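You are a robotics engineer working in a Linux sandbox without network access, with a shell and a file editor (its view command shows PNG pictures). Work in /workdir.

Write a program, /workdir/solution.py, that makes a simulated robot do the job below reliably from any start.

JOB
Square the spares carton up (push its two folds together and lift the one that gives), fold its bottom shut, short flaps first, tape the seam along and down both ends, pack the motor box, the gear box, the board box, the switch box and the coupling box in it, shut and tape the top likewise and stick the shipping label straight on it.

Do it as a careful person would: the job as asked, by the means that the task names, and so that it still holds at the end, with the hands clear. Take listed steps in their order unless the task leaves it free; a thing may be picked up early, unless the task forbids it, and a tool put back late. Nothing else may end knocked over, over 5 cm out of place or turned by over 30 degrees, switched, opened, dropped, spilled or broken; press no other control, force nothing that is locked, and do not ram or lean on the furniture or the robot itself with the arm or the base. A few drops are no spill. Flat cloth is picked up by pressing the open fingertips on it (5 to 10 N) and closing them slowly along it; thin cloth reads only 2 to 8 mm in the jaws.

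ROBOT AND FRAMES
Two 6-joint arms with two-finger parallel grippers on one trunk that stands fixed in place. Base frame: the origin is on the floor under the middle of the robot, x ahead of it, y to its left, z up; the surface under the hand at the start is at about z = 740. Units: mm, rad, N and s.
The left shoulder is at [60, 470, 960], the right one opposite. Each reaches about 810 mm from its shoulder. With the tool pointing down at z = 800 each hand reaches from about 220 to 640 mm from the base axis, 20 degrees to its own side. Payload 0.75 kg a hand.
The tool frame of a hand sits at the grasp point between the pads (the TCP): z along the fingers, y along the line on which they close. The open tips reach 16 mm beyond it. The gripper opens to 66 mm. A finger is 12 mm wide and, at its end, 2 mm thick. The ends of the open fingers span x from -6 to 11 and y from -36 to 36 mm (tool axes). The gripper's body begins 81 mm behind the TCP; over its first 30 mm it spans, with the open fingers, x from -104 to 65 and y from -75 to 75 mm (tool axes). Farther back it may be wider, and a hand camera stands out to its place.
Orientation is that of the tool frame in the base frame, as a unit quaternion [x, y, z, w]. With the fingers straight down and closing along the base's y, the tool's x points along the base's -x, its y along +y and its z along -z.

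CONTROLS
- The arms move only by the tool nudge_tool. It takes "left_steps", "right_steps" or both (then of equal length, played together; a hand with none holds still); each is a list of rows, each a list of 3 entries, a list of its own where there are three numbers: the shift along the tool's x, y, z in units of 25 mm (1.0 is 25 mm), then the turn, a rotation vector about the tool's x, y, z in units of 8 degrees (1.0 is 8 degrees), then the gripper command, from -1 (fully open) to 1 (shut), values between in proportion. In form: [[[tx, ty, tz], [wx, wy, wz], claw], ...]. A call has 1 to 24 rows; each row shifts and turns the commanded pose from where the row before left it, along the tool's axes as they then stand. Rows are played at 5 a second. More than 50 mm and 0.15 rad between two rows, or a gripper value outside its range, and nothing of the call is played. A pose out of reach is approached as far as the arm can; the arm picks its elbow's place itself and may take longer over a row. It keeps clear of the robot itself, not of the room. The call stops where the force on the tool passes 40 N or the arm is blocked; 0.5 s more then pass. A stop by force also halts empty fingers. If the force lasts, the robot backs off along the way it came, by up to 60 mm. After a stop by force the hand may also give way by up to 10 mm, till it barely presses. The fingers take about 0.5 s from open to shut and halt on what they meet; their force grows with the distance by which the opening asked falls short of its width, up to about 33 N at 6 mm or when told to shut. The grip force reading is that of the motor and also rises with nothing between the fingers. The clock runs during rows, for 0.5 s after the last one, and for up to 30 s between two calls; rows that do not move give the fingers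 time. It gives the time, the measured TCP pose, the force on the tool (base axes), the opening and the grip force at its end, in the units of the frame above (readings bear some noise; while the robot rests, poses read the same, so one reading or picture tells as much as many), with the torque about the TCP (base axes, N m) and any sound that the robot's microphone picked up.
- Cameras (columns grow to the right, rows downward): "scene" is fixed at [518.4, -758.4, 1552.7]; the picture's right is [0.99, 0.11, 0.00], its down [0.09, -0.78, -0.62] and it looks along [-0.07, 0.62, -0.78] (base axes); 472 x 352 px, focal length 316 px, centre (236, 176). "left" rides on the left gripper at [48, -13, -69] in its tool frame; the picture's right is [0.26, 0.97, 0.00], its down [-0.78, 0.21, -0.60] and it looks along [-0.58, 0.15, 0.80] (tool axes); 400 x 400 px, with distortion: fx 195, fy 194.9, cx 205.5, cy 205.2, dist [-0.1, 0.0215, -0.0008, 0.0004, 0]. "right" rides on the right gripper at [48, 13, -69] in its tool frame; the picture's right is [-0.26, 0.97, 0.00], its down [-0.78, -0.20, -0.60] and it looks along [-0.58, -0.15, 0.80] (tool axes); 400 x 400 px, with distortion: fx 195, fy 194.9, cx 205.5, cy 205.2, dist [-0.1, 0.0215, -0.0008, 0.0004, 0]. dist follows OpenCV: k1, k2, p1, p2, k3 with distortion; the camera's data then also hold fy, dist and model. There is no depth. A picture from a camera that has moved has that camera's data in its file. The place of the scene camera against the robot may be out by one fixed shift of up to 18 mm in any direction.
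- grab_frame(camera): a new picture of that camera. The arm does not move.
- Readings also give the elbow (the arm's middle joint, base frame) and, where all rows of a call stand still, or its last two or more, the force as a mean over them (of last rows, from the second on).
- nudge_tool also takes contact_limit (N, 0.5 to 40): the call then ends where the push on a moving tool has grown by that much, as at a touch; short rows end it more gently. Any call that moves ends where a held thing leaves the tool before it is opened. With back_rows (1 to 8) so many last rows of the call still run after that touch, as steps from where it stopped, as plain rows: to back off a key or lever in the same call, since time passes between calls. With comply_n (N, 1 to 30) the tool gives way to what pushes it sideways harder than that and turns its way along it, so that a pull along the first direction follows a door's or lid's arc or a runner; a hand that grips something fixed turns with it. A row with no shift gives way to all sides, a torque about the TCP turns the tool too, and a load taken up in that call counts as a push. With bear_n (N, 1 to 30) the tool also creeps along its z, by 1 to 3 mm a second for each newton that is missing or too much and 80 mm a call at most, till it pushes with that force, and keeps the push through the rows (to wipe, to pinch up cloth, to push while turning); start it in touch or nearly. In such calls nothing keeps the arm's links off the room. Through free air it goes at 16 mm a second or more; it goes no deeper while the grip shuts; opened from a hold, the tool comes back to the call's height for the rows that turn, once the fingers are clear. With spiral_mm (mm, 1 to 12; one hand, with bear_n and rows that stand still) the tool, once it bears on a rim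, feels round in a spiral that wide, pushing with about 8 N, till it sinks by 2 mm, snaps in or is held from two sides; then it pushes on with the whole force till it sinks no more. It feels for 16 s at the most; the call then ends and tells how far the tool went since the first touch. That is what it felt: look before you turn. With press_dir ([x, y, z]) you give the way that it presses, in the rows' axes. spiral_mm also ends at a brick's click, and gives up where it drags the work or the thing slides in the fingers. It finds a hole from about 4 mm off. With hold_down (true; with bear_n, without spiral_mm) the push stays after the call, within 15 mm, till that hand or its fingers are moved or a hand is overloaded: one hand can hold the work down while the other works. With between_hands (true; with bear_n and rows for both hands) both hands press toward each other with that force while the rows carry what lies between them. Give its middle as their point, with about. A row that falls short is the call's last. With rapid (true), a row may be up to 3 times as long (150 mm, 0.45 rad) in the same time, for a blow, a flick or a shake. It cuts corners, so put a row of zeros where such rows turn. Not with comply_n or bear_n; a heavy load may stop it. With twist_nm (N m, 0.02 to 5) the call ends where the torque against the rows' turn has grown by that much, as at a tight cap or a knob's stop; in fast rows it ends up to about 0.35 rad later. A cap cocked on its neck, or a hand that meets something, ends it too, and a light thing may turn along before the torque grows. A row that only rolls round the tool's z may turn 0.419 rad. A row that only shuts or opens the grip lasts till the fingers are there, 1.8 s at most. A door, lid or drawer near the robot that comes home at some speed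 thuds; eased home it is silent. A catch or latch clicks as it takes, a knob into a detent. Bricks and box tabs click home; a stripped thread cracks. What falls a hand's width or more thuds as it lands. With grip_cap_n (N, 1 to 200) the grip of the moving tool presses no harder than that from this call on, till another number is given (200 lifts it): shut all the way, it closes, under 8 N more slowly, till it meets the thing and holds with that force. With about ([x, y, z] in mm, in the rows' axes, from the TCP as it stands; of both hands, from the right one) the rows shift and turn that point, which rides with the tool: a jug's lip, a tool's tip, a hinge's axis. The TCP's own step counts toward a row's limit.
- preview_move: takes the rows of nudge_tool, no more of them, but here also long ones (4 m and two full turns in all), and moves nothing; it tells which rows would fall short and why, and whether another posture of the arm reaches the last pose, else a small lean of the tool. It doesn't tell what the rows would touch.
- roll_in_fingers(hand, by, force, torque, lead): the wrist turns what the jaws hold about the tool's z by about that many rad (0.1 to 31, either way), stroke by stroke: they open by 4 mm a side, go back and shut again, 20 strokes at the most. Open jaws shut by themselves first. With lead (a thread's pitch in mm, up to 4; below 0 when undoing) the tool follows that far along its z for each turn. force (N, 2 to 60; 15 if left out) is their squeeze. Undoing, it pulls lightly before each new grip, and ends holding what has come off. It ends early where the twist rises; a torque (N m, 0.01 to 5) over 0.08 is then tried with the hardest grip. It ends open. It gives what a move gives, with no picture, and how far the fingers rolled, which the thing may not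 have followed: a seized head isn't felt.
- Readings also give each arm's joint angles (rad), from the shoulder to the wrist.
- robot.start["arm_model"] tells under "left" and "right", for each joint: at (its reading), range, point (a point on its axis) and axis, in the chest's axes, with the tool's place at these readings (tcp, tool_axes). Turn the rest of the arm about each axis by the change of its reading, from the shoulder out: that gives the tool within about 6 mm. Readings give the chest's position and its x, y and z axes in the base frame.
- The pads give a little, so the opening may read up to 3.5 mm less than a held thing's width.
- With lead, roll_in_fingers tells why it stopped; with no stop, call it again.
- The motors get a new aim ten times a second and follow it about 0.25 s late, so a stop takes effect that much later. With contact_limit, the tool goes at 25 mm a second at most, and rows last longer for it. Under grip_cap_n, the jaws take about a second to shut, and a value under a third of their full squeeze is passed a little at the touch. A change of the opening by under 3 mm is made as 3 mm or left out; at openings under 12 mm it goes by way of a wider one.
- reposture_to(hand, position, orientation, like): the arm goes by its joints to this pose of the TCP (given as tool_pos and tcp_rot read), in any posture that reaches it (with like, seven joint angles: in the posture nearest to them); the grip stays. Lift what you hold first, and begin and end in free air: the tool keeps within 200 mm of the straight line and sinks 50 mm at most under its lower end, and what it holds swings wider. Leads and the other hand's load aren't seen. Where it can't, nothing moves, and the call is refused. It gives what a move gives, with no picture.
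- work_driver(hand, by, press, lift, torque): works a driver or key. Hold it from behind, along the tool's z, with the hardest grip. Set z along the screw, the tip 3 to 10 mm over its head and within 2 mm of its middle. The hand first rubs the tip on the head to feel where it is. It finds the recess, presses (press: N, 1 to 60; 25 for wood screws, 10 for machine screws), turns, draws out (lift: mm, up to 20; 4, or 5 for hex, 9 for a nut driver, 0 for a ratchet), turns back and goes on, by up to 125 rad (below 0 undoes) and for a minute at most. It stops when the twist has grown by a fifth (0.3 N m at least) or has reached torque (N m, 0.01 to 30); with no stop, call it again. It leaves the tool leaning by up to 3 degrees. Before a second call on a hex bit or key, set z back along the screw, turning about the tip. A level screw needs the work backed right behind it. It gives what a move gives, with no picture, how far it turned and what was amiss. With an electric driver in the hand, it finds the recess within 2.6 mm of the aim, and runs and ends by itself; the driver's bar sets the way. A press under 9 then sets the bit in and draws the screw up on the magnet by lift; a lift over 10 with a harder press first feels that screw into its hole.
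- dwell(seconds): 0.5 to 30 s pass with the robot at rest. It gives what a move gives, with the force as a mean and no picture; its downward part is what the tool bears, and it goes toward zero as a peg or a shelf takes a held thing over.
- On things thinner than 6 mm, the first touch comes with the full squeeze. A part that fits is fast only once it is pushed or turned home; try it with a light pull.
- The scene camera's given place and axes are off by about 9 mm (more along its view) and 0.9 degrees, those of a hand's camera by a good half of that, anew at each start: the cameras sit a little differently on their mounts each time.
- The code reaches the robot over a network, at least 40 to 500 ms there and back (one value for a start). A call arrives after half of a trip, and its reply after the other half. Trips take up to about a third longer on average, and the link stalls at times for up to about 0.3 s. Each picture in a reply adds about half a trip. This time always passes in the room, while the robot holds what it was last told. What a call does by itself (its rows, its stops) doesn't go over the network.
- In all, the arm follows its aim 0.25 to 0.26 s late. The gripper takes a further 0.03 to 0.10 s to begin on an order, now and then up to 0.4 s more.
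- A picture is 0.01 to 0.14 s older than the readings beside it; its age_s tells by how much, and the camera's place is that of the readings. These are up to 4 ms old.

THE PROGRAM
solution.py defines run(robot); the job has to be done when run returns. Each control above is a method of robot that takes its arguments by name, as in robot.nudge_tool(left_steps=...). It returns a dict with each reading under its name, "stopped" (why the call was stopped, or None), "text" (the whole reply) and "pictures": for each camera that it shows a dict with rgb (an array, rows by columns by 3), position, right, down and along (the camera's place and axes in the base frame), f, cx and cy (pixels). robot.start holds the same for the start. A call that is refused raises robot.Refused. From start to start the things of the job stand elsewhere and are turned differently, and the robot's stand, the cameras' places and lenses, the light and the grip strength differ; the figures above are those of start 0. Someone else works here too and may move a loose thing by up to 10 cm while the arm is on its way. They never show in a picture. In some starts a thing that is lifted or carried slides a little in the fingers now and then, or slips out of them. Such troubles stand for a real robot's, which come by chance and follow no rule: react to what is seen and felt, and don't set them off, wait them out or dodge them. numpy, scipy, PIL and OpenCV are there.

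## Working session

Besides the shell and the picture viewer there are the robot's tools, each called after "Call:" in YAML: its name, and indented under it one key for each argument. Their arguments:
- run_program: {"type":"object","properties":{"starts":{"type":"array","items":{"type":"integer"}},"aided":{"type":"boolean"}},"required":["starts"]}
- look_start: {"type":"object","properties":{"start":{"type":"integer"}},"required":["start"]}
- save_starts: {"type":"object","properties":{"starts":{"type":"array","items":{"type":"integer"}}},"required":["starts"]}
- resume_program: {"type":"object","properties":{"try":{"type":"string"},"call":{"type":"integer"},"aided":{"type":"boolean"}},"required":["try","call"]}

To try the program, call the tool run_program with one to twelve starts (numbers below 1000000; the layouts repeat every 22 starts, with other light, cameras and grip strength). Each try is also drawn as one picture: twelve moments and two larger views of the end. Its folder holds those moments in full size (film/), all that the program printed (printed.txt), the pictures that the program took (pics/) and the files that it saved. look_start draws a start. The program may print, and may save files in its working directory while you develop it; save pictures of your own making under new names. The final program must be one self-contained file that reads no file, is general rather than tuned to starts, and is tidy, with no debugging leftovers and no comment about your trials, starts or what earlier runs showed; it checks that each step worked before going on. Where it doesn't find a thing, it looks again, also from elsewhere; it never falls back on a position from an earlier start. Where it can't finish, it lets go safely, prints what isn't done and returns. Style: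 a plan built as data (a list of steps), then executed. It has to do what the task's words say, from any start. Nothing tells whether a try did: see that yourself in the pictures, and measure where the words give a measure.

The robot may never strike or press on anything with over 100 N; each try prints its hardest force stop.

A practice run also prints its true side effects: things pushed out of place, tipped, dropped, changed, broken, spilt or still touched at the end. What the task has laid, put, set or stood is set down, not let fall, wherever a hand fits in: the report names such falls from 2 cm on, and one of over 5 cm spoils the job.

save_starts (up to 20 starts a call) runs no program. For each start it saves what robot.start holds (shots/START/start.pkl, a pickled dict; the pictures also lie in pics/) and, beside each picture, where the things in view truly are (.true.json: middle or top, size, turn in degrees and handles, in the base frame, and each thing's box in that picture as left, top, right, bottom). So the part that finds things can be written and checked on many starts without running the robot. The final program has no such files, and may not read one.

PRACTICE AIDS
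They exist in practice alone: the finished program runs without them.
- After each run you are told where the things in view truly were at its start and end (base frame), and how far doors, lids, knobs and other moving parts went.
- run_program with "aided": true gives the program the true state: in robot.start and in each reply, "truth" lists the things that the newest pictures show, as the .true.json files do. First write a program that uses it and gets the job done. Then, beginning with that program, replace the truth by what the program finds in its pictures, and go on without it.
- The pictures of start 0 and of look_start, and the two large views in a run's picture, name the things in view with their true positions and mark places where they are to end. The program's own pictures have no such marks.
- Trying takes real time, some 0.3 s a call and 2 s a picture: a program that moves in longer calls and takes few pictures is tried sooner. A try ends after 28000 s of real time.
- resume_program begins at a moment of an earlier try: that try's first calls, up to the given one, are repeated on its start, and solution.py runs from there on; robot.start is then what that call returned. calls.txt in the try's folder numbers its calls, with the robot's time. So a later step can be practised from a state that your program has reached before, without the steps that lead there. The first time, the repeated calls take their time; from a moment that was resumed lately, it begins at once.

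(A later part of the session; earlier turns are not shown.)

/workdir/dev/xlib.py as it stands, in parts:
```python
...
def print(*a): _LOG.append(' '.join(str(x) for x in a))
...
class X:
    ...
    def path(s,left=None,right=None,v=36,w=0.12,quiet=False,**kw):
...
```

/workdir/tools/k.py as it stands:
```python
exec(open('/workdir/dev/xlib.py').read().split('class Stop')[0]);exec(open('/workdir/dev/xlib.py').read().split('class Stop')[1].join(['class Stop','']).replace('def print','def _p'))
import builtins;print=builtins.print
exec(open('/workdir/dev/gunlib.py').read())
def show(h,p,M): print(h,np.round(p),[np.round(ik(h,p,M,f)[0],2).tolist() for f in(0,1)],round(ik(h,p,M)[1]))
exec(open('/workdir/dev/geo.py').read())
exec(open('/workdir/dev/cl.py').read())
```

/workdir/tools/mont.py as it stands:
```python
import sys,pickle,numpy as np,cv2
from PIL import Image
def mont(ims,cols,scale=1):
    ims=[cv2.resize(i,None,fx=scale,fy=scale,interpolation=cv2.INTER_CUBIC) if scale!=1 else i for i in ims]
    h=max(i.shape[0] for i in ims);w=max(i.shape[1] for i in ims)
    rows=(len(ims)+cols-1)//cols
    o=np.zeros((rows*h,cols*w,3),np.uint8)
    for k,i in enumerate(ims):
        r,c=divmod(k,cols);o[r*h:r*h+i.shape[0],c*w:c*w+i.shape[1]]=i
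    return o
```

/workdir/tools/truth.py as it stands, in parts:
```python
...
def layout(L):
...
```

```bash
cd /workdir; cat src/i_boxes.py; cat dev/lib.py tools/truth.py
```

```text
# ------------------------------------------------------------ steps: boxes

UPRIGHT = (False,)


def size_of(box):
    return 2 * np.linalg.norm(box[1:], axis=1)


def frame_of(box):
    return box[0], box[1:].T * 2 / size_of(box)


def box_grips(size):
    """Tool poses in a box's frame, with the width they grip, the most upright first."""
    for lean, side, sign in itertools.product((0, 12, -12, 24, -24, 34, -34, 44, -44), (1, 0),
                                              (1, -1)):
        if size[side] < 58:
            jaws = np.eye(3)[side] * sign
            axes = axes_zy(cross(UP, jaws) * sin(lean) - UP * cos(lean), jaws)
            height = max(size[2] - 20, 5.5 + TIP * cos(lean) + 6 * abs(sin(lean)))
            yield (UP * (height - size[2] / 2), axes), size[side]


def onto(box, grip, gap, rise):
    """Waypoints from above a box down to a grip on it."""
    position, axes = compose(frame_of(box), grip)
    return [(position + UP * rise, axes, gap), (position, axes, gap)]


@dataclass
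class Carry:
    """How a box is to be gripped, and where it is to be set down from how high."""
    grip: tuple
    width: float
    place: np.ndarray
    rise: float


def plan_carry(bench, hand, name, places, rise=60.0, leeway=6.0):
    """The most upright grip with which the box can go to the first of the places, or None."""
    box, without = bench.things[name][0], ('arm', name)
    grips = [(grip, width) for grip, width in box_grips(size_of(box))
             if bench.ease(hand, onto(box, grip, OPEN, 70), ['table'], without, UPRIGHT) > 3]
    for place, (grip, width) in itertools.product(places, grips):
        way = onto(place, grip, width + 12, rise)
        if bench.ease(hand, way, ['table'], without, UPRIGHT) > leeway:
            return Carry(grip, width, place, rise)
    return None


def search_box(bench, name):
    """Look for a box that is not where it was, from ever more places."""
    last, views = bench.things[name][0][0], []
    for offset in (0, -170, 170, -400, 400, -650):
        target = vec(np.clip(last[0], 380, 560), np.clip(last[1] + offset, -950, 350), TABLE)
        views += [bench.peek(target), bench.look('scene')]
        if bench.see_box(name, views, 130) or bench.see_box(name, views, 900):
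            return
    raise Failed(f'the {name} is not to be seen')


def take_box(bench, hand, name, carry):
    """Look at the box from just above, grip it and lift it."""
    arm, box = bench.arms[hand], bench.things[name][0]
    way = onto(box, carry.grip, OPEN, 70)
    bench.make_way(hand, way)
    bench.enter(hand, way, UPRIGHT)
    if not bench.see_box(name, [bench.look(hand)], 60):
        search_box(bench, name)
        raise Failed(f'the {name} was not where it had been')
    seen = bench.things[name][0]
    seen[1:3] *= np.sign(seen[1] @ box[1])
    if np.abs(corners(seen) - corners(box)).max() > 22:
        raise Failed(f'the {name} has been moved')
    above, down = onto(seen, carry.grip, OPEN, 30)
    bench.move(hand, [above], 20)
    bench.settle(hand)
    bench.move(hand, [down], 8)
    if norm(bench.lag(hand)) > 8:
        raise Failed(f'the fingers did not get round the {name}')
    bench.grip(hand, SHUT)
    if abs(bench.gap(hand) + 1 - carry.width) > 4.5:
        raise Failed(f'the fingers did not close on the {name}')
    size = size_of(seen)
    middle, axes = invert(carry.grip)
    ends = np.linspace(-1, 1, 3)[:, None] * axes[:, 0] * (size[0] - size[1]) / 2
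    arm.held = np.insert(middle + ends, 3, np.hypot(*size[1:]) / 2 + 2, axis=1)
    bench.shift(hand, UP * 75, 15)


def set_box_down(bench, hand, name, carry):
    arm = bench.arms[hand]
    above, down = onto(carry.place, carry.grip, SHUT, carry.rise)
    bench.things[name] = []
    try:
        bench.make_way(hand, [above, down])
        bench.enter(hand, [above, down], UPRIGHT)
        bench.settle(hand)
        bench.move(hand, [shifted(down, UP * 18)], 16)
        if abs(bench.gap(hand) + 1 - carry.width) > 5:
            raise Slipped(f'the {name} is gone from the fingers')
    finally:
        bench.things[name] = [box_block(size_of(carry.place), *bench.pose(hand)[0][:2], 0)]
    bench.move(hand, [shifted(down, UP * -2.5)], 5)
    bench.grip(hand, min(OPEN, carry.width + 14))
    arm.held, bench.things[name] = NOTHING, [carry.place]
    bench.shift(hand, UP * 30, 10)
    bench.shift(hand, UP * (carry.rise - 28), 25)


def carry_box(bench, hand, name, carry):
    take_box(bench, hand, name, carry)
    try:
        set_box_down(bench, hand, name, carry)
    except Slipped:
        back_off(bench)
        search_box(bench, name)
        raise


def free_spots(bench, name, room):
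    """Bare cells, 15 mm apart, where a box has room."""
    free = (bench.depth > 55) & (smooth(bench.clear.astype(np.float32), 60) > 0.9)
    free &= ~cells_near(bench.loose([name]), room) & ~cells_near(bench.things['gun'], 88)
    return GRID[::3, ::3][free[::3, ::3]]


def parking_places(bench, name):
    """Places beyond the tape gun, nearest to the right arm first."""
    size, shoulder = size_of(bench.things[name][0]), SHOULDER['right'][:2]
    spots = [spot for spot in free_spots(bench, name, 62) if spot[1] < bench.gun[1]]
    spots.sort(key=lambda spot: norm(spot - shoulder))
    return [box_block(size, *spot, bearing(spot - shoulder) + more)
            for spot in spots[:40] for more in (0, 180)]


def relay_places(bench, name):
    """Places between the arms, from which the right hand can take the box on."""
    size = size_of(bench.things[name][0])
    spots = sorted(free_spots(bench, name, 68), key=lambda spot: norm(spot - (300, 0)))
    return [box_block(size, *spot, bearing(spot - SHOULDER['right'][:2]) + more)
            for spot in spots[:30] for more in (0, 180)]


def parked(bench, name):
    return bench.things[name][0][0][1] < bench.gun[1] - 40


def park_box(bench):
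    """Move one more box beyond the tape gun, by way of the left hand if need be."""
    names = sorted((name for name in BOXES if not parked(bench, name)),
                   key=lambda name: norm(bench.things[name][0][0] - SHOULDER['right']))
    for hand, name in itertools.chain(*(itertools.product([hand], names) for hand in HANDS[::-1])):
        places = (parking_places if hand == 'right' else relay_places)(bench, name)
        carry = plan_carry(bench, hand, name, places)
        if carry:
            carry_box(bench, hand, name, carry)
            if hand == 'left':
                bench.rest(hand)
                carry = plan_carry(bench, 'right', name, parking_places(bench, name))
                if not carry:
                    raise Failed(f'the right hand cannot take the {name} on')
                carry_box(bench, 'right', name, carry)
            return
    if names:
        raise Failed('out of reach: ' + ', '.join(names))
"loads src/*.py into one namespace for offline tests"
import glob,sys,json,os,pickle,time
sys.path[:0]=['/workdir/tools']
for _f in sorted(glob.glob('/workdir/src/*.py')): exec(compile(open(_f).read(),_f,'exec'),globals())
from PIL import Image
from mont import mont
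np.set_printoptions(precision=1,suppress=True,linewidth=200)
def loadpic(path):
    path=path.replace('.png','').replace('.json','');d=json.load(open(path+'.json'));d['rgb']=np.array(Image.open(path+'.png').convert('RGB'));return d
def oldview(path,cam):
    p=loadpic(path);return View({**p['read'],'pictures':{cam:p}},cam)
def save(ims,cols,name='a'): Image.fromarray(mont([np.clip(i if i.ndim==3 else np.dstack([i]*3),0,255).astype(np.uint8) for i in ims],cols)).save(f'/workdir/v/{name}.png')
def show(view,pieces=(),s=1,col=(255,0,255),im=None):
    if im is None:
        im=view.rgb*(1-.35*(view.hidden>0))[...,None];im=cv2.resize(np.clip(im,0,255).astype(np.uint8),None,fx=s,fy=s,interpolation=cv2.INTER_CUBIC)
    for p in pieces: cv2.polylines(im,[cv2.convexHull(np.rint(((view.project(p)+.5)*s-.5)*16).astype(np.int32))],True,col,1,cv2.LINE_AA,4)
    return im
def chart(b,extra=(),s=2):
    "top view of a bench: robot at the bottom"
    im=np.dstack([b.clear*60,(b.depth>0)*70+b.clear*60,b.clear*90]).astype(np.uint8);im=cv2.resize(im,None,fx=s,fy=s,interpolation=cv2.INTER_NEAREST)
    px=lambda c:((c[:,:2]-GRID[0,0])/CELL*s)[:,::-1].astype(np.int32)
    for B,col in((b.loose(),(255,255,0)),(list(extra),(255,0,255))):
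        for c in (corners(B) if B else []): cv2.polylines(im,[cv2.convexHull(px(c))],True,col,1)
    for h in HANDS: cv2.circle(im,tuple(map(int,px(SHOULDER[h][None])[0])),int(585/CELL*s),(255,255,255),1)
    return im[::-1,::-1][:,40*s:]
import json,os,numpy as np
def layout(L):
    T={}
    for i in range(L%22,200,22):
        if not os.path.exists(f'/workdir/shots/{i}'):continue
        for c in ['scene','right','left']:
            for t in json.load(open(f'/workdir/shots/{i}/pics/000_{c}.true.json'))['things']: T[t['name']]=t
    if 'spares carton' not in T:
        t=T['spares carton inside'];a=np.radians(t['yaw']);c=np.array(t['top'][:2])+44*np.array([-np.sin(a),np.cos(a)])
        T['spares carton']=dict(centre=[round(c[0]),round(c[1]),742],yaw=t['yaw'],size=[240,101,4])
    return T
```

```bash
cd /workdir; cat dev/stand.py dev/cl.py dev/gunlib.py; sed -n 1,200p /tmp/k.py; cat /tmp/t1.py; ls /tmp/*.pkl runs | tail -20
```

```text
def stand(x,c,P):
    h='left'
    x.rel(h,[0,20,30],v=10);x.rel(h,[0,10,60]);x.pic('scene','a');x.carton('free')
    t=x.seen['spares carton back bottom flap']
    o=V(*t['pivot']);u=unit(V(*t['axis']));v=V(1,0,0);v=unit(v-u*(u@v));w=np.cross(u,v)
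    K=np.column_stack([u,v,w]);a=np.radians(45)
    Mk=framex([np.sin(a),np.cos(a),0],[-1,0,0]);pk=V(-72,-68,0)
    def pose(o,K): return o+K@pk,K@Mk
    p,M=pose(o,K)
    P=np.radians(P);d=V(np.cos(P),np.sin(P),0);l=V(np.sin(P),-np.cos(P),0)
    K1=np.column_stack([-d,-Z,l]);o1=c+l*83+Z*188
    corners=np.array([[i*120,51+j*137,-85+k*87] for i in(-1,1) for j in(-1,1) for k in(-1,1)])
    st=[(p-M[:,2]*70,M),(p,M)];r=rv(K1@K.T);m0=o+K@V(0,51,-85);m1=o1+K1@V(0,51,-85)
    for f in np.linspace(0,1,9):
        Kf=Rot.from_rotvec(r*f).as_matrix()@K;of=m0+(m1-m0)*f-Kf@V(0,51,-85);of[2]=740+35-(corners@Kf.T)[:,2].min();st.append(pose(of,Kf))
    st.append(pose(o1,K1))
    x.go(h,V(330,60,930),g=-1)
    x.enter(h,st,g=-1);x.go(h,p,M,v=15);x.grip(h,1);x.mark('pinched')
    x.rel('right',[0,-40,60]);x.go('right',V(300,-420,1000))
    x.path(left=st[2:7],v=20,w=.08);x.pic('scene');x.carton('air')
    x.path(left=st[7:],v=20,w=.08);x.pic('scene','st');x.carton('stood');x.mark('stood')
class Box:
    def __init__(s,x,top=188):
        T=x.seen;a,b=(V(*T['spares carton '+n+' bottom flap']['pivot']) for n in('left','right'))
        s.c=(a+b)/2;s.c[2]=740;s.d=unit((a-b)*V(1,1,0));s.l=np.cross(s.d,Z);s.top=top;s.P=np.degrees(np.arctan2(s.d[1],s.d[0]))
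        print('  box',s.c,round(s.P,1))
    def at(s,a,b,z): return s.c+s.d*a+s.l*b+Z*z
    def hand(s,a,b,z,zd,zl,xdir,g,fin=0):
        ax=-unit(Z+s.d*np.tan(np.radians(zd))+s.l*np.tan(np.radians(zl)));M=framex(ax,xdir)
        y=fin*np.sign(M[:,1]@s.d)*(16.5*(1-g)+2)
        return tip(s.at(a,b,z),M,0,y),M,g
    def side(s,a,b,z,az,el,g,sg=1,fin=0):
        M=framex(toward(s.P+az+180,el),Z*sg);y=fin*np.sign(M[:,1]@s.l)*(16.5*(1-g)+2)
        return tip(s.at(a,b,z),M,0,y),M,g
    def arc(s,a,r): a=np.radians(a);return 120-r*np.sin(a)+5*np.cos(a),s.top-4+r*np.cos(a)+5*np.sin(a)
    def larc(s,a,r): a=np.radians(a);return 85-r*np.sin(a)+5*np.cos(a),s.top+r*np.cos(a)+5*np.sin(a)
    def pinch(s,n,a,b,lean,sx,g,r=70,dz=0):
        "pinch flap n at fold angle a; b along crease (l for short, d for long flaps); lean toward +b; tool x toward sx*b"
        o,e,z,t={'N':(s.d,122,s.top-4,s.l),'F':(-s.d,122,s.top-4,s.l),'L':(s.l,87,s.top,s.d),'R':(-s.l,87,s.top,s.d)}[n]
        a,k=np.radians([a,lean]);up=Z*np.cos(a)-o*np.sin(a)
        return s.c+o*e+Z*(z+dz)+t*b+up*r,framex(-(up*np.cos(k)+t*np.sin(k)),t*sx),g
def lbox(x):
    B=Box(x);t=x.seen['spares carton back bottom flap'];B.d=-unit(V(*t['axis'])*V(1,1,0));B.d*=np.sign(B.d[1]);B.l=np.cross(B.d,Z)
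    B.c=V(*t['pivot'])-B.l*85;B.c[2]=740;print('  box',B.c,B.d*100);return B
def mkbox(c,P,top=188):
    s=Box.__new__(Box);s.c=V(*c,740);s.P=P;P=np.radians(P);s.d=V(np.cos(P),np.sin(P),0);s.l=np.cross(s.d,Z);s.top=top;return s
def _upper(s,n,a,t,b,lean,sx,gap,r=56,dz=0):
    "tool turned by t like a pinch; the outer fingertip lies on the flap (angle a) at radius r"
    M=s.pinch(n,t,b,lean,sx,1)[1];p,Ma,_=s.pinch(n,a,b,0,sx,1,r,dz);o={'N':s.d,'F':-s.d,'L':s.l,'R':-s.l}[n]
    out=lambda a:o*np.cos(np.radians(a))+Z*np.sin(np.radians(a))
    return p+out(a)*2-M@V(0,np.sign(M[:,1]@out(t))*gap/2,16),M,1-gap/33
def _straddle(s,n,b,z,gap,ll,xs,ui=None):
    o={'N':s.d,'F':-s.d}[n];M=framex(-unit(Z+s.l*np.tan(np.radians(ll))),s.l*xs)
    return tip(s.c+o*(126-gap/2 if ui is None else ui+gap/2)+s.l*b+Z*(s.top-4+z),M),M,1-gap/33
Box.upper=_upper;Box.straddle=_straddle
def _edge(s,a,b,z,az,el,xs=-1):
    M=framex(toward(s.P+az+180,el),np.cross(toward(s.P+az,0),Z)*xs);return tip(s.at(a,b,z),M),M,1
Box.edge=_edge
TILT=np.radians(36)
MG=frame([np.sin(TILT),0,-np.cos(TILT)],[0,1,0]);PG=V(-48,-17,-3)   # tool in gun frame
ROLLER=V(141.5,-50.5,0)
def gunG(P,psi):
    a,s=np.radians([P,psi]);d=V(np.cos(a),np.sin(a),0);gx=-(d*np.cos(s)+Z*np.sin(s));gy=-d*np.sin(s)+Z*np.cos(s)
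    return np.column_stack([gx,gy,np.cross(gx,gy)])
def gun(p,P,psi):
    "tool pose for roller centre at p, pull azimuth P, handle elevation psi"
    G=gunG(P,psi);return V(*p)+G@(PG-ROLLER),G@MG
def gtruth(x,B):
    t=x.fresh.get('red tape gun')
    if not t: print('  no gun in view');return
    c,hd=V(*t['centre']),V(*t['handles'][0]);v=hd-c
    psi=np.degrees(np.arctan2(v[2],v@B.d))+10.4;G=gunG(B.P,psi);r=c+G@ROLLER-V(0,0,0);r=r-B.l*(v@B.l)*1.5-B.c
    print('  gun roller u %.0f b %.0f z %.0f psi %.1f yaw %s tilt %s'%(r@B.d,r@B.l,r[2],psi,t['yaw'],t['tilt']))
    for k,t in x.fresh.items():
        if not any(w in k for w in('spares','box','label','leaflet','gun')): print('  ',t)
import sys;sys.path[:0]=['/workdir/dev']
from lib import *
import xlib
np.set_printoptions(precision=4)
X=[];Y=[];G=[]
for f in sorted(glob.glob('runs/0[2-6]*_start1/data.json')):
    r=int(f[5:8])
    if r<20 or r>47: continue
    if 'learn' in open(f.replace('data.json','solution.py')).read().split('def main')[-1]: continue
    for d in json.load(open(f)):
        for h in d['want']:
            q=joints_of(d['read'],h);w=vec(*d['want'][h]);sag,band=xlib.sagband(h,w)
            if abs(q[4])<.5 or w[2]<.5: continue
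            e=w-xlib.OFF[h]+band*vec(*d['dir'][h])-q
            tau=xlib.jac(h,q).T@np.r_[d['read'][h+'_contact_force'],d['read'][h+'_torque']]
            X.append(e);Y.append(tau);G.append(xlib.grav(h,q))
X,Y,G=map(np.array,(X,Y,G));print(len(X))
for j in range(6):
    A=np.c_[X[:,j],G[:,j],np.ones(len(X))];w=np.ones(len(X))
    for it in range(10):
        c=np.linalg.lstsq(A*w[:,None],Y[:,j]*w,rcond=None)[0];r=A@c-Y[:,j];w=1/np.sqrt(1+(r/(1.5*np.median(np.abs(r))))**2)
    print(j,c,'res',np.median(np.abs(r)),'sdY',Y[:,j].std(),'sdX',X[:,j].std())
import sys;sys.path.insert(0,'/workdir/dev')
from lib import *
from truth import layout
class R: pass
ims=[];ALL={}
for st in(0,2,5,10,12,15,16,21):
    r=R();r.start=pickle.load(open(f'shots/{st}/start.pkl','rb'));b=Bench(r);d=f'runs/063_start{st}/';t=time.time()
    views=[b.calibration.place(oldview(d+f,n)) for n,f in [('scene','s_scene')]+[(h,f'c{h[0]}{i:02d}') for h in HANDS for i in(0,3,6,9)]]
    flat=b.calibration.solve(views,find_flat_carton(views[:1]));b.put_carton(Carton.lying(*flat,2))
    views=[b.calibration.place(v) for v in views+[oldview(d+'s_boxes','left'),oldview(d+'s_gun','right')]]
    print(st,flat,take_stock(b,views),b.gun,'%.1f'%(time.time()-t));ims.append(chart(b));b.robot=None;b.reading=None;ALL[st]=b.__dict__
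save(ims,2);pickle.dump({k:{n:v[n] for n in('things','depth','clear','gun','label')} for k,v in ALL.items()},open('/tmp/all.pkl','wb'))
051_start1
052_start1
053_start1
054_start1
055_start1
056_start1
057_start1
058_start1
059_start1
060_start1
061_start1
062_start1
063_start0
063_start10
063_start12
063_start15
063_start16
063_start2
063_start21
063_start5
```

```bash
cd /workdir; cat dev/e14.py; ls runs/063_start0* | head -30; sed -n 1,60p dev/xlib.py | cut -c1-200 | grep -n "class\|def " 
```

```text
def stand(x,c,P):
    h='left'
    x.rel(h,[0,20,30],v=10);x.rel(h,[0,10,60]);x.pic('scene','a');x.carton('free')
    t=x.seen['spares carton back bottom flap']
    o=V(*t['pivot']);u=unit(V(*t['axis']));v=V(1,0,0);v=unit(v-u*(u@v));w=np.cross(u,v)
    K=np.column_stack([u,v,w]);a=np.radians(45)
    Mk=framex([np.sin(a),np.cos(a),0],[-1,0,0]);pk=V(-72,-68,0)
    def pose(o,K): return o+K@pk,K@Mk
    p,M=pose(o,K)
    P=np.radians(P);d=V(np.cos(P),np.sin(P),0);l=V(np.sin(P),-np.cos(P),0)
    K1=np.column_stack([-d,-Z,l]);o1=c+l*83+Z*188
    corners=np.array([[i*120,51+j*137,-85+k*87] for i in(-1,1) for j in(-1,1) for k in(-1,1)])
    st=[(p-M[:,2]*70,M),(p,M)];r=rv(K1@K.T);m0=o+K@V(0,51,-85);m1=o1+K1@V(0,51,-85)
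    for f in np.linspace(0,1,9):
        Kf=Rot.from_rotvec(r*f).as_matrix()@K;of=m0+(m1-m0)*f-Kf@V(0,51,-85);of[2]=740+35-(corners@Kf.T)[:,2].min();st.append(pose(of,Kf))
    st.append(pose(o1,K1))
    x.go(h,V(330,60,930),g=-1)
    x.enter(h,st,g=-1);x.go(h,p,M,v=15);x.grip(h,1);x.mark('pinched')
    x.rel('right',[0,-40,60]);x.go('right',V(300,-420,1000))
    x.path(left=st[2:7],v=20,w=.08);x.pic('scene');x.carton('air')
    x.path(left=st[7:],v=20,w=.08);x.pic('scene','st');x.carton('stood');x.mark('stood')
def main(x):
    c=V(500,-125,742);u=V(0,-1,0);v=V(1,0,0)
    MR=x.cmd['right'][1];lo=lambda p,M:tip(p,M,2)
    def arc(a,lead=0): t=np.radians(a);return lo(c+u*(120+170*np.cos(t)-lead+6)+Z*(170*np.sin(t)-6)-v*10,MR)
    for a in(105,115,125):
        x.go('right',arc(a,3),MR,v=10);x.pic('scene',f's{a}');x.carton(a)
    x.path(right=[(arc(a),MR) for a in(115,105,92)],v=10);x.pic('scene','s92');x.carton(92)
    stand(x,V(470,-120,740),140)
    x.grip('left',-.3);x.pic('scene','rel');x.carton('rel')
calls.txt
cl00.json
cl00.png
cl01.json
cl01.png
cl02.json
cl02.png
cl03.json
cl03.png
cl04.json
cl04.png
cl05.json
cl05.png
cl06.json
cl06.png
cl07.json
cl07.png
cl08.json
cl08.png
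cl09.json
cl09.png
cl10.json
cl10.png
cl11.json
cl11.png
cl12.json
cl12.png
cr00.json
cr00.png
cr01.json
5:def print(*a): _LOG.append(' '.join(str(x) for x in a))
7:def unit(v):
9:def V(*a): return np.array(a,float)
10:def frame(z,y):
12:def framex(z,x):
14:def rot(axis,deg): return Rot.from_rotvec(unit(axis)*np.radians(deg)).as_matrix()
15:def rv(M): return Rot.from_matrix(M).as_rotvec()
16:def Rz(a): c,s=np.cos(a),np.sin(a);return np.array([[c,-s,0],[s,c,0],[0,0,1.]])
17:def Ry(a): c,s=np.cos(a),np.sin(a);return np.array([[c,0,s],[0,1,0],[-s,0,c]])
18:def Rx(a): c,s=np.cos(a),np.sin(a);return np.array([[1,0,0],[0,c,-s],[0,s,c]])
22:def fk(h,q):
28:def ik(h,p,M,flip=False):
40:def canon(h,j):
43:def uncanon(h,q):
46:class Stop(Exception): pass
48:def near(h,p,M,q0):
56:def margin(h,q,P):
```

```bash
cd /workdir; sed -i 's/joints_of/joints/' /tmp/k.py; timeout 200 python /tmp/k.py 2>&1 | tail; cat runs/063_start0/calls.txt | head -5; python - <<'E'
import sys;sys.path[:0]=['/workdir/tools']
from truth import layout
for L in range(22):
    T=layout(L);c=T['spares carton'];g=T.get('red tape gun');l=T.get('shipping label')
    print(L,c['centre'][:2],c['yaw'],'gun',g and g['centre'][:2],'label',l and (l.get('centre') or l.get('top')),l and l['yaw'],[ (n.split()[0][:2],t['centre'][:2]) for n,t in T.items() if 'box' in n and 'centre' in t])
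print(T.keys())
E
```

```text
289
0 [-78.1778   0.      -0.0083] res 0.3630469934091426 sdY 2.225292038387999 sdX 0.02673091814311999
1 [-82.0916  -0.4127   2.3986] res 1.4769681351784831 sdY 3.691908400938876 sdX 0.02094084183113115
2 [-162.0604    0.2343    0.2994] res 1.6094769490222025 sdY 3.275363549764126 sdX 0.015383332010569345
3 [-45.4004  -0.3876  -0.197 ] res 0.3223869531365594 sdY 0.7442989942202285 sdX 0.012896889137073972
4 [-43.8625  -1.6246  -0.2544] res 1.6330341262535453 sdY 2.027705898919106 sdX 0.0077718156788971395
5 [-7.9059  0.      0.028 ] res 0.06469604467645818 sdY 0.16536426153536304 sdX 0.00833015141283122
1 2.0 s reposture_to
2 2.3 s grab_frame
3 4.7 s reposture_to
4 7.2 s reposture_to
5 7.5 s grab_frame
0 [420.0, -255.0] -71.0 gun None label [557.0, 162.0, 815.0] -75.0 [('mo', [376.0, -40.0]), ('ge', [441.0, 101.0]), ('bo', [501.0, -26.0]), ('sw', [379.0, 195.0]), ('co', [593.0, -157.0])]
1 [490.0, -125.0] -90.0 gun None label [645.0, 175.0, 815.0] -90.0 [('mo', [375.0, 85.0]), ('ge', [424.0, 287.0]), ('bo', [484.0, 161.0]), ('sw', [553.0, 245.0]), ('co', [508.0, 78.0])]
2 [418.0, -255.0] -84.0 gun None label [656.0, 139.0, 815.0] -99.0 [('mo', [485.0, -36.0]), ('ge', [635.0, -163.0]), ('bo', [395.0, 72.0]), ('sw', [413.0, 210.0]), ('co', [579.0, -52.0])]
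3 [459.0, -259.0] -96.0 gun None label [636.0, 68.0, 815.0] -91.0 [('mo', [378.0, -41.0]), ('ge', [375.0, 94.0]), ('bo', [620.0, -61.0]), ('sw', [518.0, 181.0]), ('co', [470.0, 93.0])]
4 [423.0, -209.0] -82.0 gun None label [674.0, 164.0, 815.0] -112.0 [('mo', [366.0, 66.0]), ('ge', [658.0, -118.0]), ('bo', [392.0, 218.0]), ('sw', [505.0, 132.0]), ('co', [521.0, -26.0])]
5 [447.0, -242.0] -106.0 gun None label [633.0, 84.0, 815.0] -108.0 [('mo', [378.0, 45.0]), ('ge', [393.0, 169.0]), ('bo', [503.0, 129.0]), ('sw', [461.0, -63.0]), ('co', [549.0, -55.0])]
6 [366.0, -274.0] -68.0 gun None label [585.0, 58.0, 815.0] -76.0 [('mo', [464.0, 137.0]), ('ge', [361.0, 128.0]), ('bo', [460.0, -44.0]), ('sw', [473.0, 48.0]), ('co', [667.0, -140.0])]
7 [500.0, -209.0] -68.0 gun [524.0, -596.0] label [686.0, 143.0, 815.0] -87.0 [('mo', [347.0, 7.0]), ('ge', [379.0, 179.0]), ('bo', [525.0, 13.0]), ('sw', [571.0, 102.0]), ('co', [536.0, 269.0])]
8 [490.0, -175.0] -90.0 gun None label [645.0, 125.0, 815.0] -90.0 [('mo', [395.0, 42.0]), ('ge', [403.0, 156.0]), ('bo', [524.0, 37.0]), ('sw', [547.0, 206.0]), ('co', [425.0, 240.0])]
9 [455.0, -124.0] -100.0 gun None label [704.0, 175.0, 815.0] -102.0 [('mo', [369.0, 158.0]), ('ge', [421.0, 263.0]), ('bo', [497.0, 68.0]), ('sw', [581.0, 239.0]), ('co', [586.0, 47.0])]
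10 [441.0, -346.0] -88.0 gun None label [652.0, -105.0, 815.0] -96.0 [('mo', [339.0, -98.0]), ('ge', [313.0, 3.0]), ('bo', [432.0, 84.0]), ('sw', [493.0, -148.0]), ('co', [488.0, -22.0])]
11 [445.0, -220.0] -108.0 gun None label [632.0, 85.0, 815.0] -98.0 [('mo', [314.0, 25.0]), ('ge', [526.0, 237.0]), ('bo', [392.0, 4.0]), ('sw', [401.0, 190.0]), ('co', [587.0, -53.0])]
12 [479.0, -377.0] -70.0 gun None label [542.0, -45.0, 815.0] -78.0 [('mo', [422.0, 10.0]), ('ge', [318.0, -182.0]), ('bo', [559.0, -172.0]), ('sw', [353.0, 148.0]), ('co', [430.0, -146.0])]
13 [426.0, -266.0] -86.0 gun [424.0, -696.0] label [582.0, 36.0, 815.0] -86.0 [('mo', [311.0, -57.0]), ('ge', [349.0, 102.0]), ('bo', [392.0, -36.0]), ('sw', [497.0, -91.0]), ('co', [498.0, 162.0])]
14 [414.0, -289.0] -78.0 gun None label [599.0, 60.0, 815.0] -103.0 [('mo', [402.0, 13.0]), ('ge', [377.0, 154.0]), ('bo', [502.0, -97.0]), ('sw', [488.0, 154.0]), ('co', [595.0, -192.0])]
15 [361.0, -123.0] -69.0 gun None label [608.0, 135.0, 815.0] -68.0 [('mo', [486.0, 218.0]), ('ge', [387.0, 188.0]), ('bo', [570.0, -48.0]), ('sw', [481.0, 101.0]), ('co', [348.0, 74.0])]
16 [503.0, -168.0] -89.0 gun None label [696.0, 148.0, 815.0] -91.0 [('mo', [425.0, 81.0]), ('ge', [441.0, 279.0]), ('bo', [565.0, 140.0]), ('sw', [673.0, -172.0]), ('co', [540.0, 42.0])]
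17 [452.0, -308.0] -72.0 gun None label [647.0, -68.0, 815.0] -80.0 [('mo', [441.0, 12.0]), ('ge', [382.0, 175.0]), ('bo', [436.0, -109.0]), ('sw', [555.0, 86.0]), ('co', [481.0, 112.0])]
18 [447.0, -268.0] -82.0 gun None label [596.0, 127.0, 815.0] -90.0 [('mo', [359.0, -68.0]), ('ge', [386.0, 90.0]), ('bo', [590.0, -50.0]), ('sw', [661.0, -188.0]), ('co', [491.0, 114.0])]
19 [345.0, -236.0] -78.0 gun None label [590.0, 90.0, 815.0] -74.0 [('mo', [358.0, -41.0]), ('ge', [357.0, 41.0]), ('bo', [602.0, -54.0]), ('sw', [373.0, 163.0]), ('co', [475.0, 55.0])]
20 [383.0, -243.0] -78.0 gun None label [646.0, 80.0, 815.0] -104.0 [('mo', [513.0, 111.0]), ('ge', [384.0, 185.0]), ('bo', [400.0, -26.0]), ('sw', [509.0, -17.0]), ('co', [586.0, -76.0])]
21 [520.0, -334.0] -109.0 gun None label [637.0, -68.0, 815.0] -73.0 [('mo', [305.0, -135.0]), ('ge', [332.0, 9.0]), ('bo', [401.0, -92.0]), ('sw', [521.0, -59.0]), ('co', [456.0, 71.0])]
dict_keys(['spares carton', 'motor box', 'spares carton inside', 'gear box', 'board box', 'switch box', 'coupling box', 'shipping label', 'spares carton back bottom flap', 'spares carton front bottom flap', 'spares carton left bottom flap', 'spares carton back wall', 'spares carton left wall', 'spares carton right wall', 'label feeder', 'spares carton back top flap', 'spares carton left top flap', 'spares carton front top flap'])
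```

```bash
cd /workdir; cat dev/e7.py; cat dev/e9.py; cat dev/p; dev/p 022 | cut -c1-210 | head -60
```

```text
def main(x):
    x.rel('left',[0,40,70]);x.pic('scene');x.carton('left away')
    H=V(444,3,830)
    def pose(a,r=62):
        t=np.radians(a);p=H+V(-np.cos(t),-np.sin(t),0)*r+V(-np.sin(t),np.cos(t),0)*4
        M=framex(toward(-80+min(a,110)*.5,8),-Z);return tip(p,M,2),M
    x.enter('left',[(pose(-35)[0]+V(0,30,50),pose(-35)[1])]+[pose(a) for a in range(-35,121,15)]);x.go('left',*pose(-35));x.pic('scene','s0');x.carton()
    for top in(45,90,120):
        x.path(left=[pose(a) for a in range(0,top+1,15)],v=12);x.pic('scene',f's{top}');x.carton(top)
        x.path(left=[pose(a) for a in range(top-15,-16,-15)],v=12);x.pic('scene',f's{top}r');x.carton('rel')
    x.mark('sq')
TILT=np.radians(36)
MG=frame([np.sin(TILT),0,-np.cos(TILT)],[0,1,0]);PG=V(-48,-17,-3)   # tool in gun frame
ROLLER=V(141.5,-50.5,0)
def gun(p,P,psi):
    "tool pose for roller centre at p, pull azimuth P, handle elevation psi"
    a,s=np.radians([P,psi]);d=V(np.cos(a),np.sin(a),0);gx=-(d*np.cos(s)+Z*np.sin(s));gy=-d*np.sin(s)+Z*np.cos(s)
    G=np.column_stack([gx,gy,np.cross(gx,gy)]);return V(*p)+G@(PG-ROLLER),G@MG
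def main(x):
    h='right';G=Rz(np.radians(10));c=V(524,-546,769)
    p,M=c+G@PG,G@MG
    x.enter(h,[(p+Z*100,M),(p,M)]);x.go(h,p+Z*40);x.go(h,p,v=10);x.pic(h,'g0');x.grip(h,1)
    x.go(h,p+Z*120,v=10);x.pic(h,'g1');x.pic('scene','s1');print(x.fresh.get('red tape gun'))
    x.learn(h);x.mark('lifted')
    st=[gun([560,-300,900],180,40),gun([560,-300,770],180,40),gun([400,-300,770],180,40),gun([400,-300,770],180,90),gun([400,-300,770],180,135)]
    for s in st: print(s[0],[np.round(ik(h,*s,f)[0],2).tolist() for f in(0,1)])
    x.enter(h,st);x.learn(h);x.go(h,*st[0]);x.pic(h,'g2');x.pic('scene','s2');print(x.fresh.get('red tape gun'))
    x.mark('up')
#!/bin/bash
d=$(ls -d /workdir/runs/${1}* | tail -1); echo $d; grep -v '^STATE' $d/log.txt | cut -c1-${2:-260}
/workdir/runs/022_start1
#1 l at [492.   22.1 851.6] e [ 2.   1.8 -0.6] r [ 0.5  0.  -0.4] F [-10.8   8.5   2.5] g 0.0 
#1 r at [ 484.9 -428.9  856.2] e [ 2.9 -0.   0.3] r [0.2 0.3 0.4] F [-9.5 -1.9  1.9] g 0.0 
#2 l at [491.7  21.9 765.8] e [ 1.7  1.6 -1.5] r [ 0.4  0.3 -0.1] F [-9.9  8.6  5.3] g 0.0 
#2 r at [ 480.9 -430.7  769.8] e [-1.1 -1.8 -1.2] r [-0.   0.7 -0.2] F [ 0.8 -0.2  3.6] g 0.0 
#3 l at [493.1  21.2 750.5] e [ 3.1  0.9 -0.8] r [ 0.2 -0.1 -0.1] F [-9.5  8.   6.1] g 0.0 
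#3 r at [ 481.5 -431.1  758.7] e [-0.5 -2.2 -0.3] r [-0.1  0.5 -0.1] F [-0.4  0.1  5.8] g 0.0 
#4 l at [488.9  13.2 749.3] e [ 6.9  8.9 -1.9] r [0.8 0.4 0.5] F [-12.8  15.4   7.7] g 0.0 
#4 r at [ 484.4 -420.4  758.7] e [  2.4 -16.6  -0.3] r [-0.6  0.4 -1.1] F [-8.1 -8.1  3.1] g 0.0 
  carton 0 back wall 178; left wall 2
#6 l at [489.   13.4 748.6] e [15.  16.1 -2.7] r [0.7 0.2 1.4] F [12.4 -2.6 -2.8] g 0.0 
#6 r at [ 486.2 -420.6  758.6] e [  4.2 -30.8  -0.4] r [-1.1  0.5 -2.4] F [-10.7 -14.1   6.5] g 0.0 
  carton 1 back wall 178; left wall 2
#8 l at [488.5  14.9 748.8] e [22.5 24.6 -2.5] r [1.  0.1 2.1] F [13.6  0.7  0.4] g 0.0 
#8 r at [ 488.4 -417.6  758.4] e [  6.4 -41.8  -0.5] r [-1.5  0.6 -2.9] F [ -9.6 -18.3   3.8] g 0.0 
  carton 2 back wall 178; left wall 2
#10 r at [ 489.5 -417.   768.5] e [  7.5 -41.1  -0.5] r [-1.6  0.5 -3. ] F [ -0.4 -16.   -6.4] g 0.0 
  carton 0 back wall 175; left wall 5
#12 r at [ 489.9 -415.4  780.1] e [  7.9 -39.5   1.1] r [-1.5  0.3 -3. ] F [  0.3 -15.4  -5.9] g 0.0 
  carton 1 back wall 171; left wall 9
#14 r at [ 491.3 -413.6  791. ] e [  9.3 -37.8   2. ] r [-1.4 -0.1 -3. ] F [  1.6 -14.   -5.1] g 0.0 
  carton 2 back wall 167; left wall 13
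#16 r at [ 490.1 -410.9  800.7] e [  8.1 -35.1   1.7] r [-1.3  0.  -2.8] F [  0.1 -13.9  -5.7] g 0.0 
  carton 3 back wall 164; left wall 16
```

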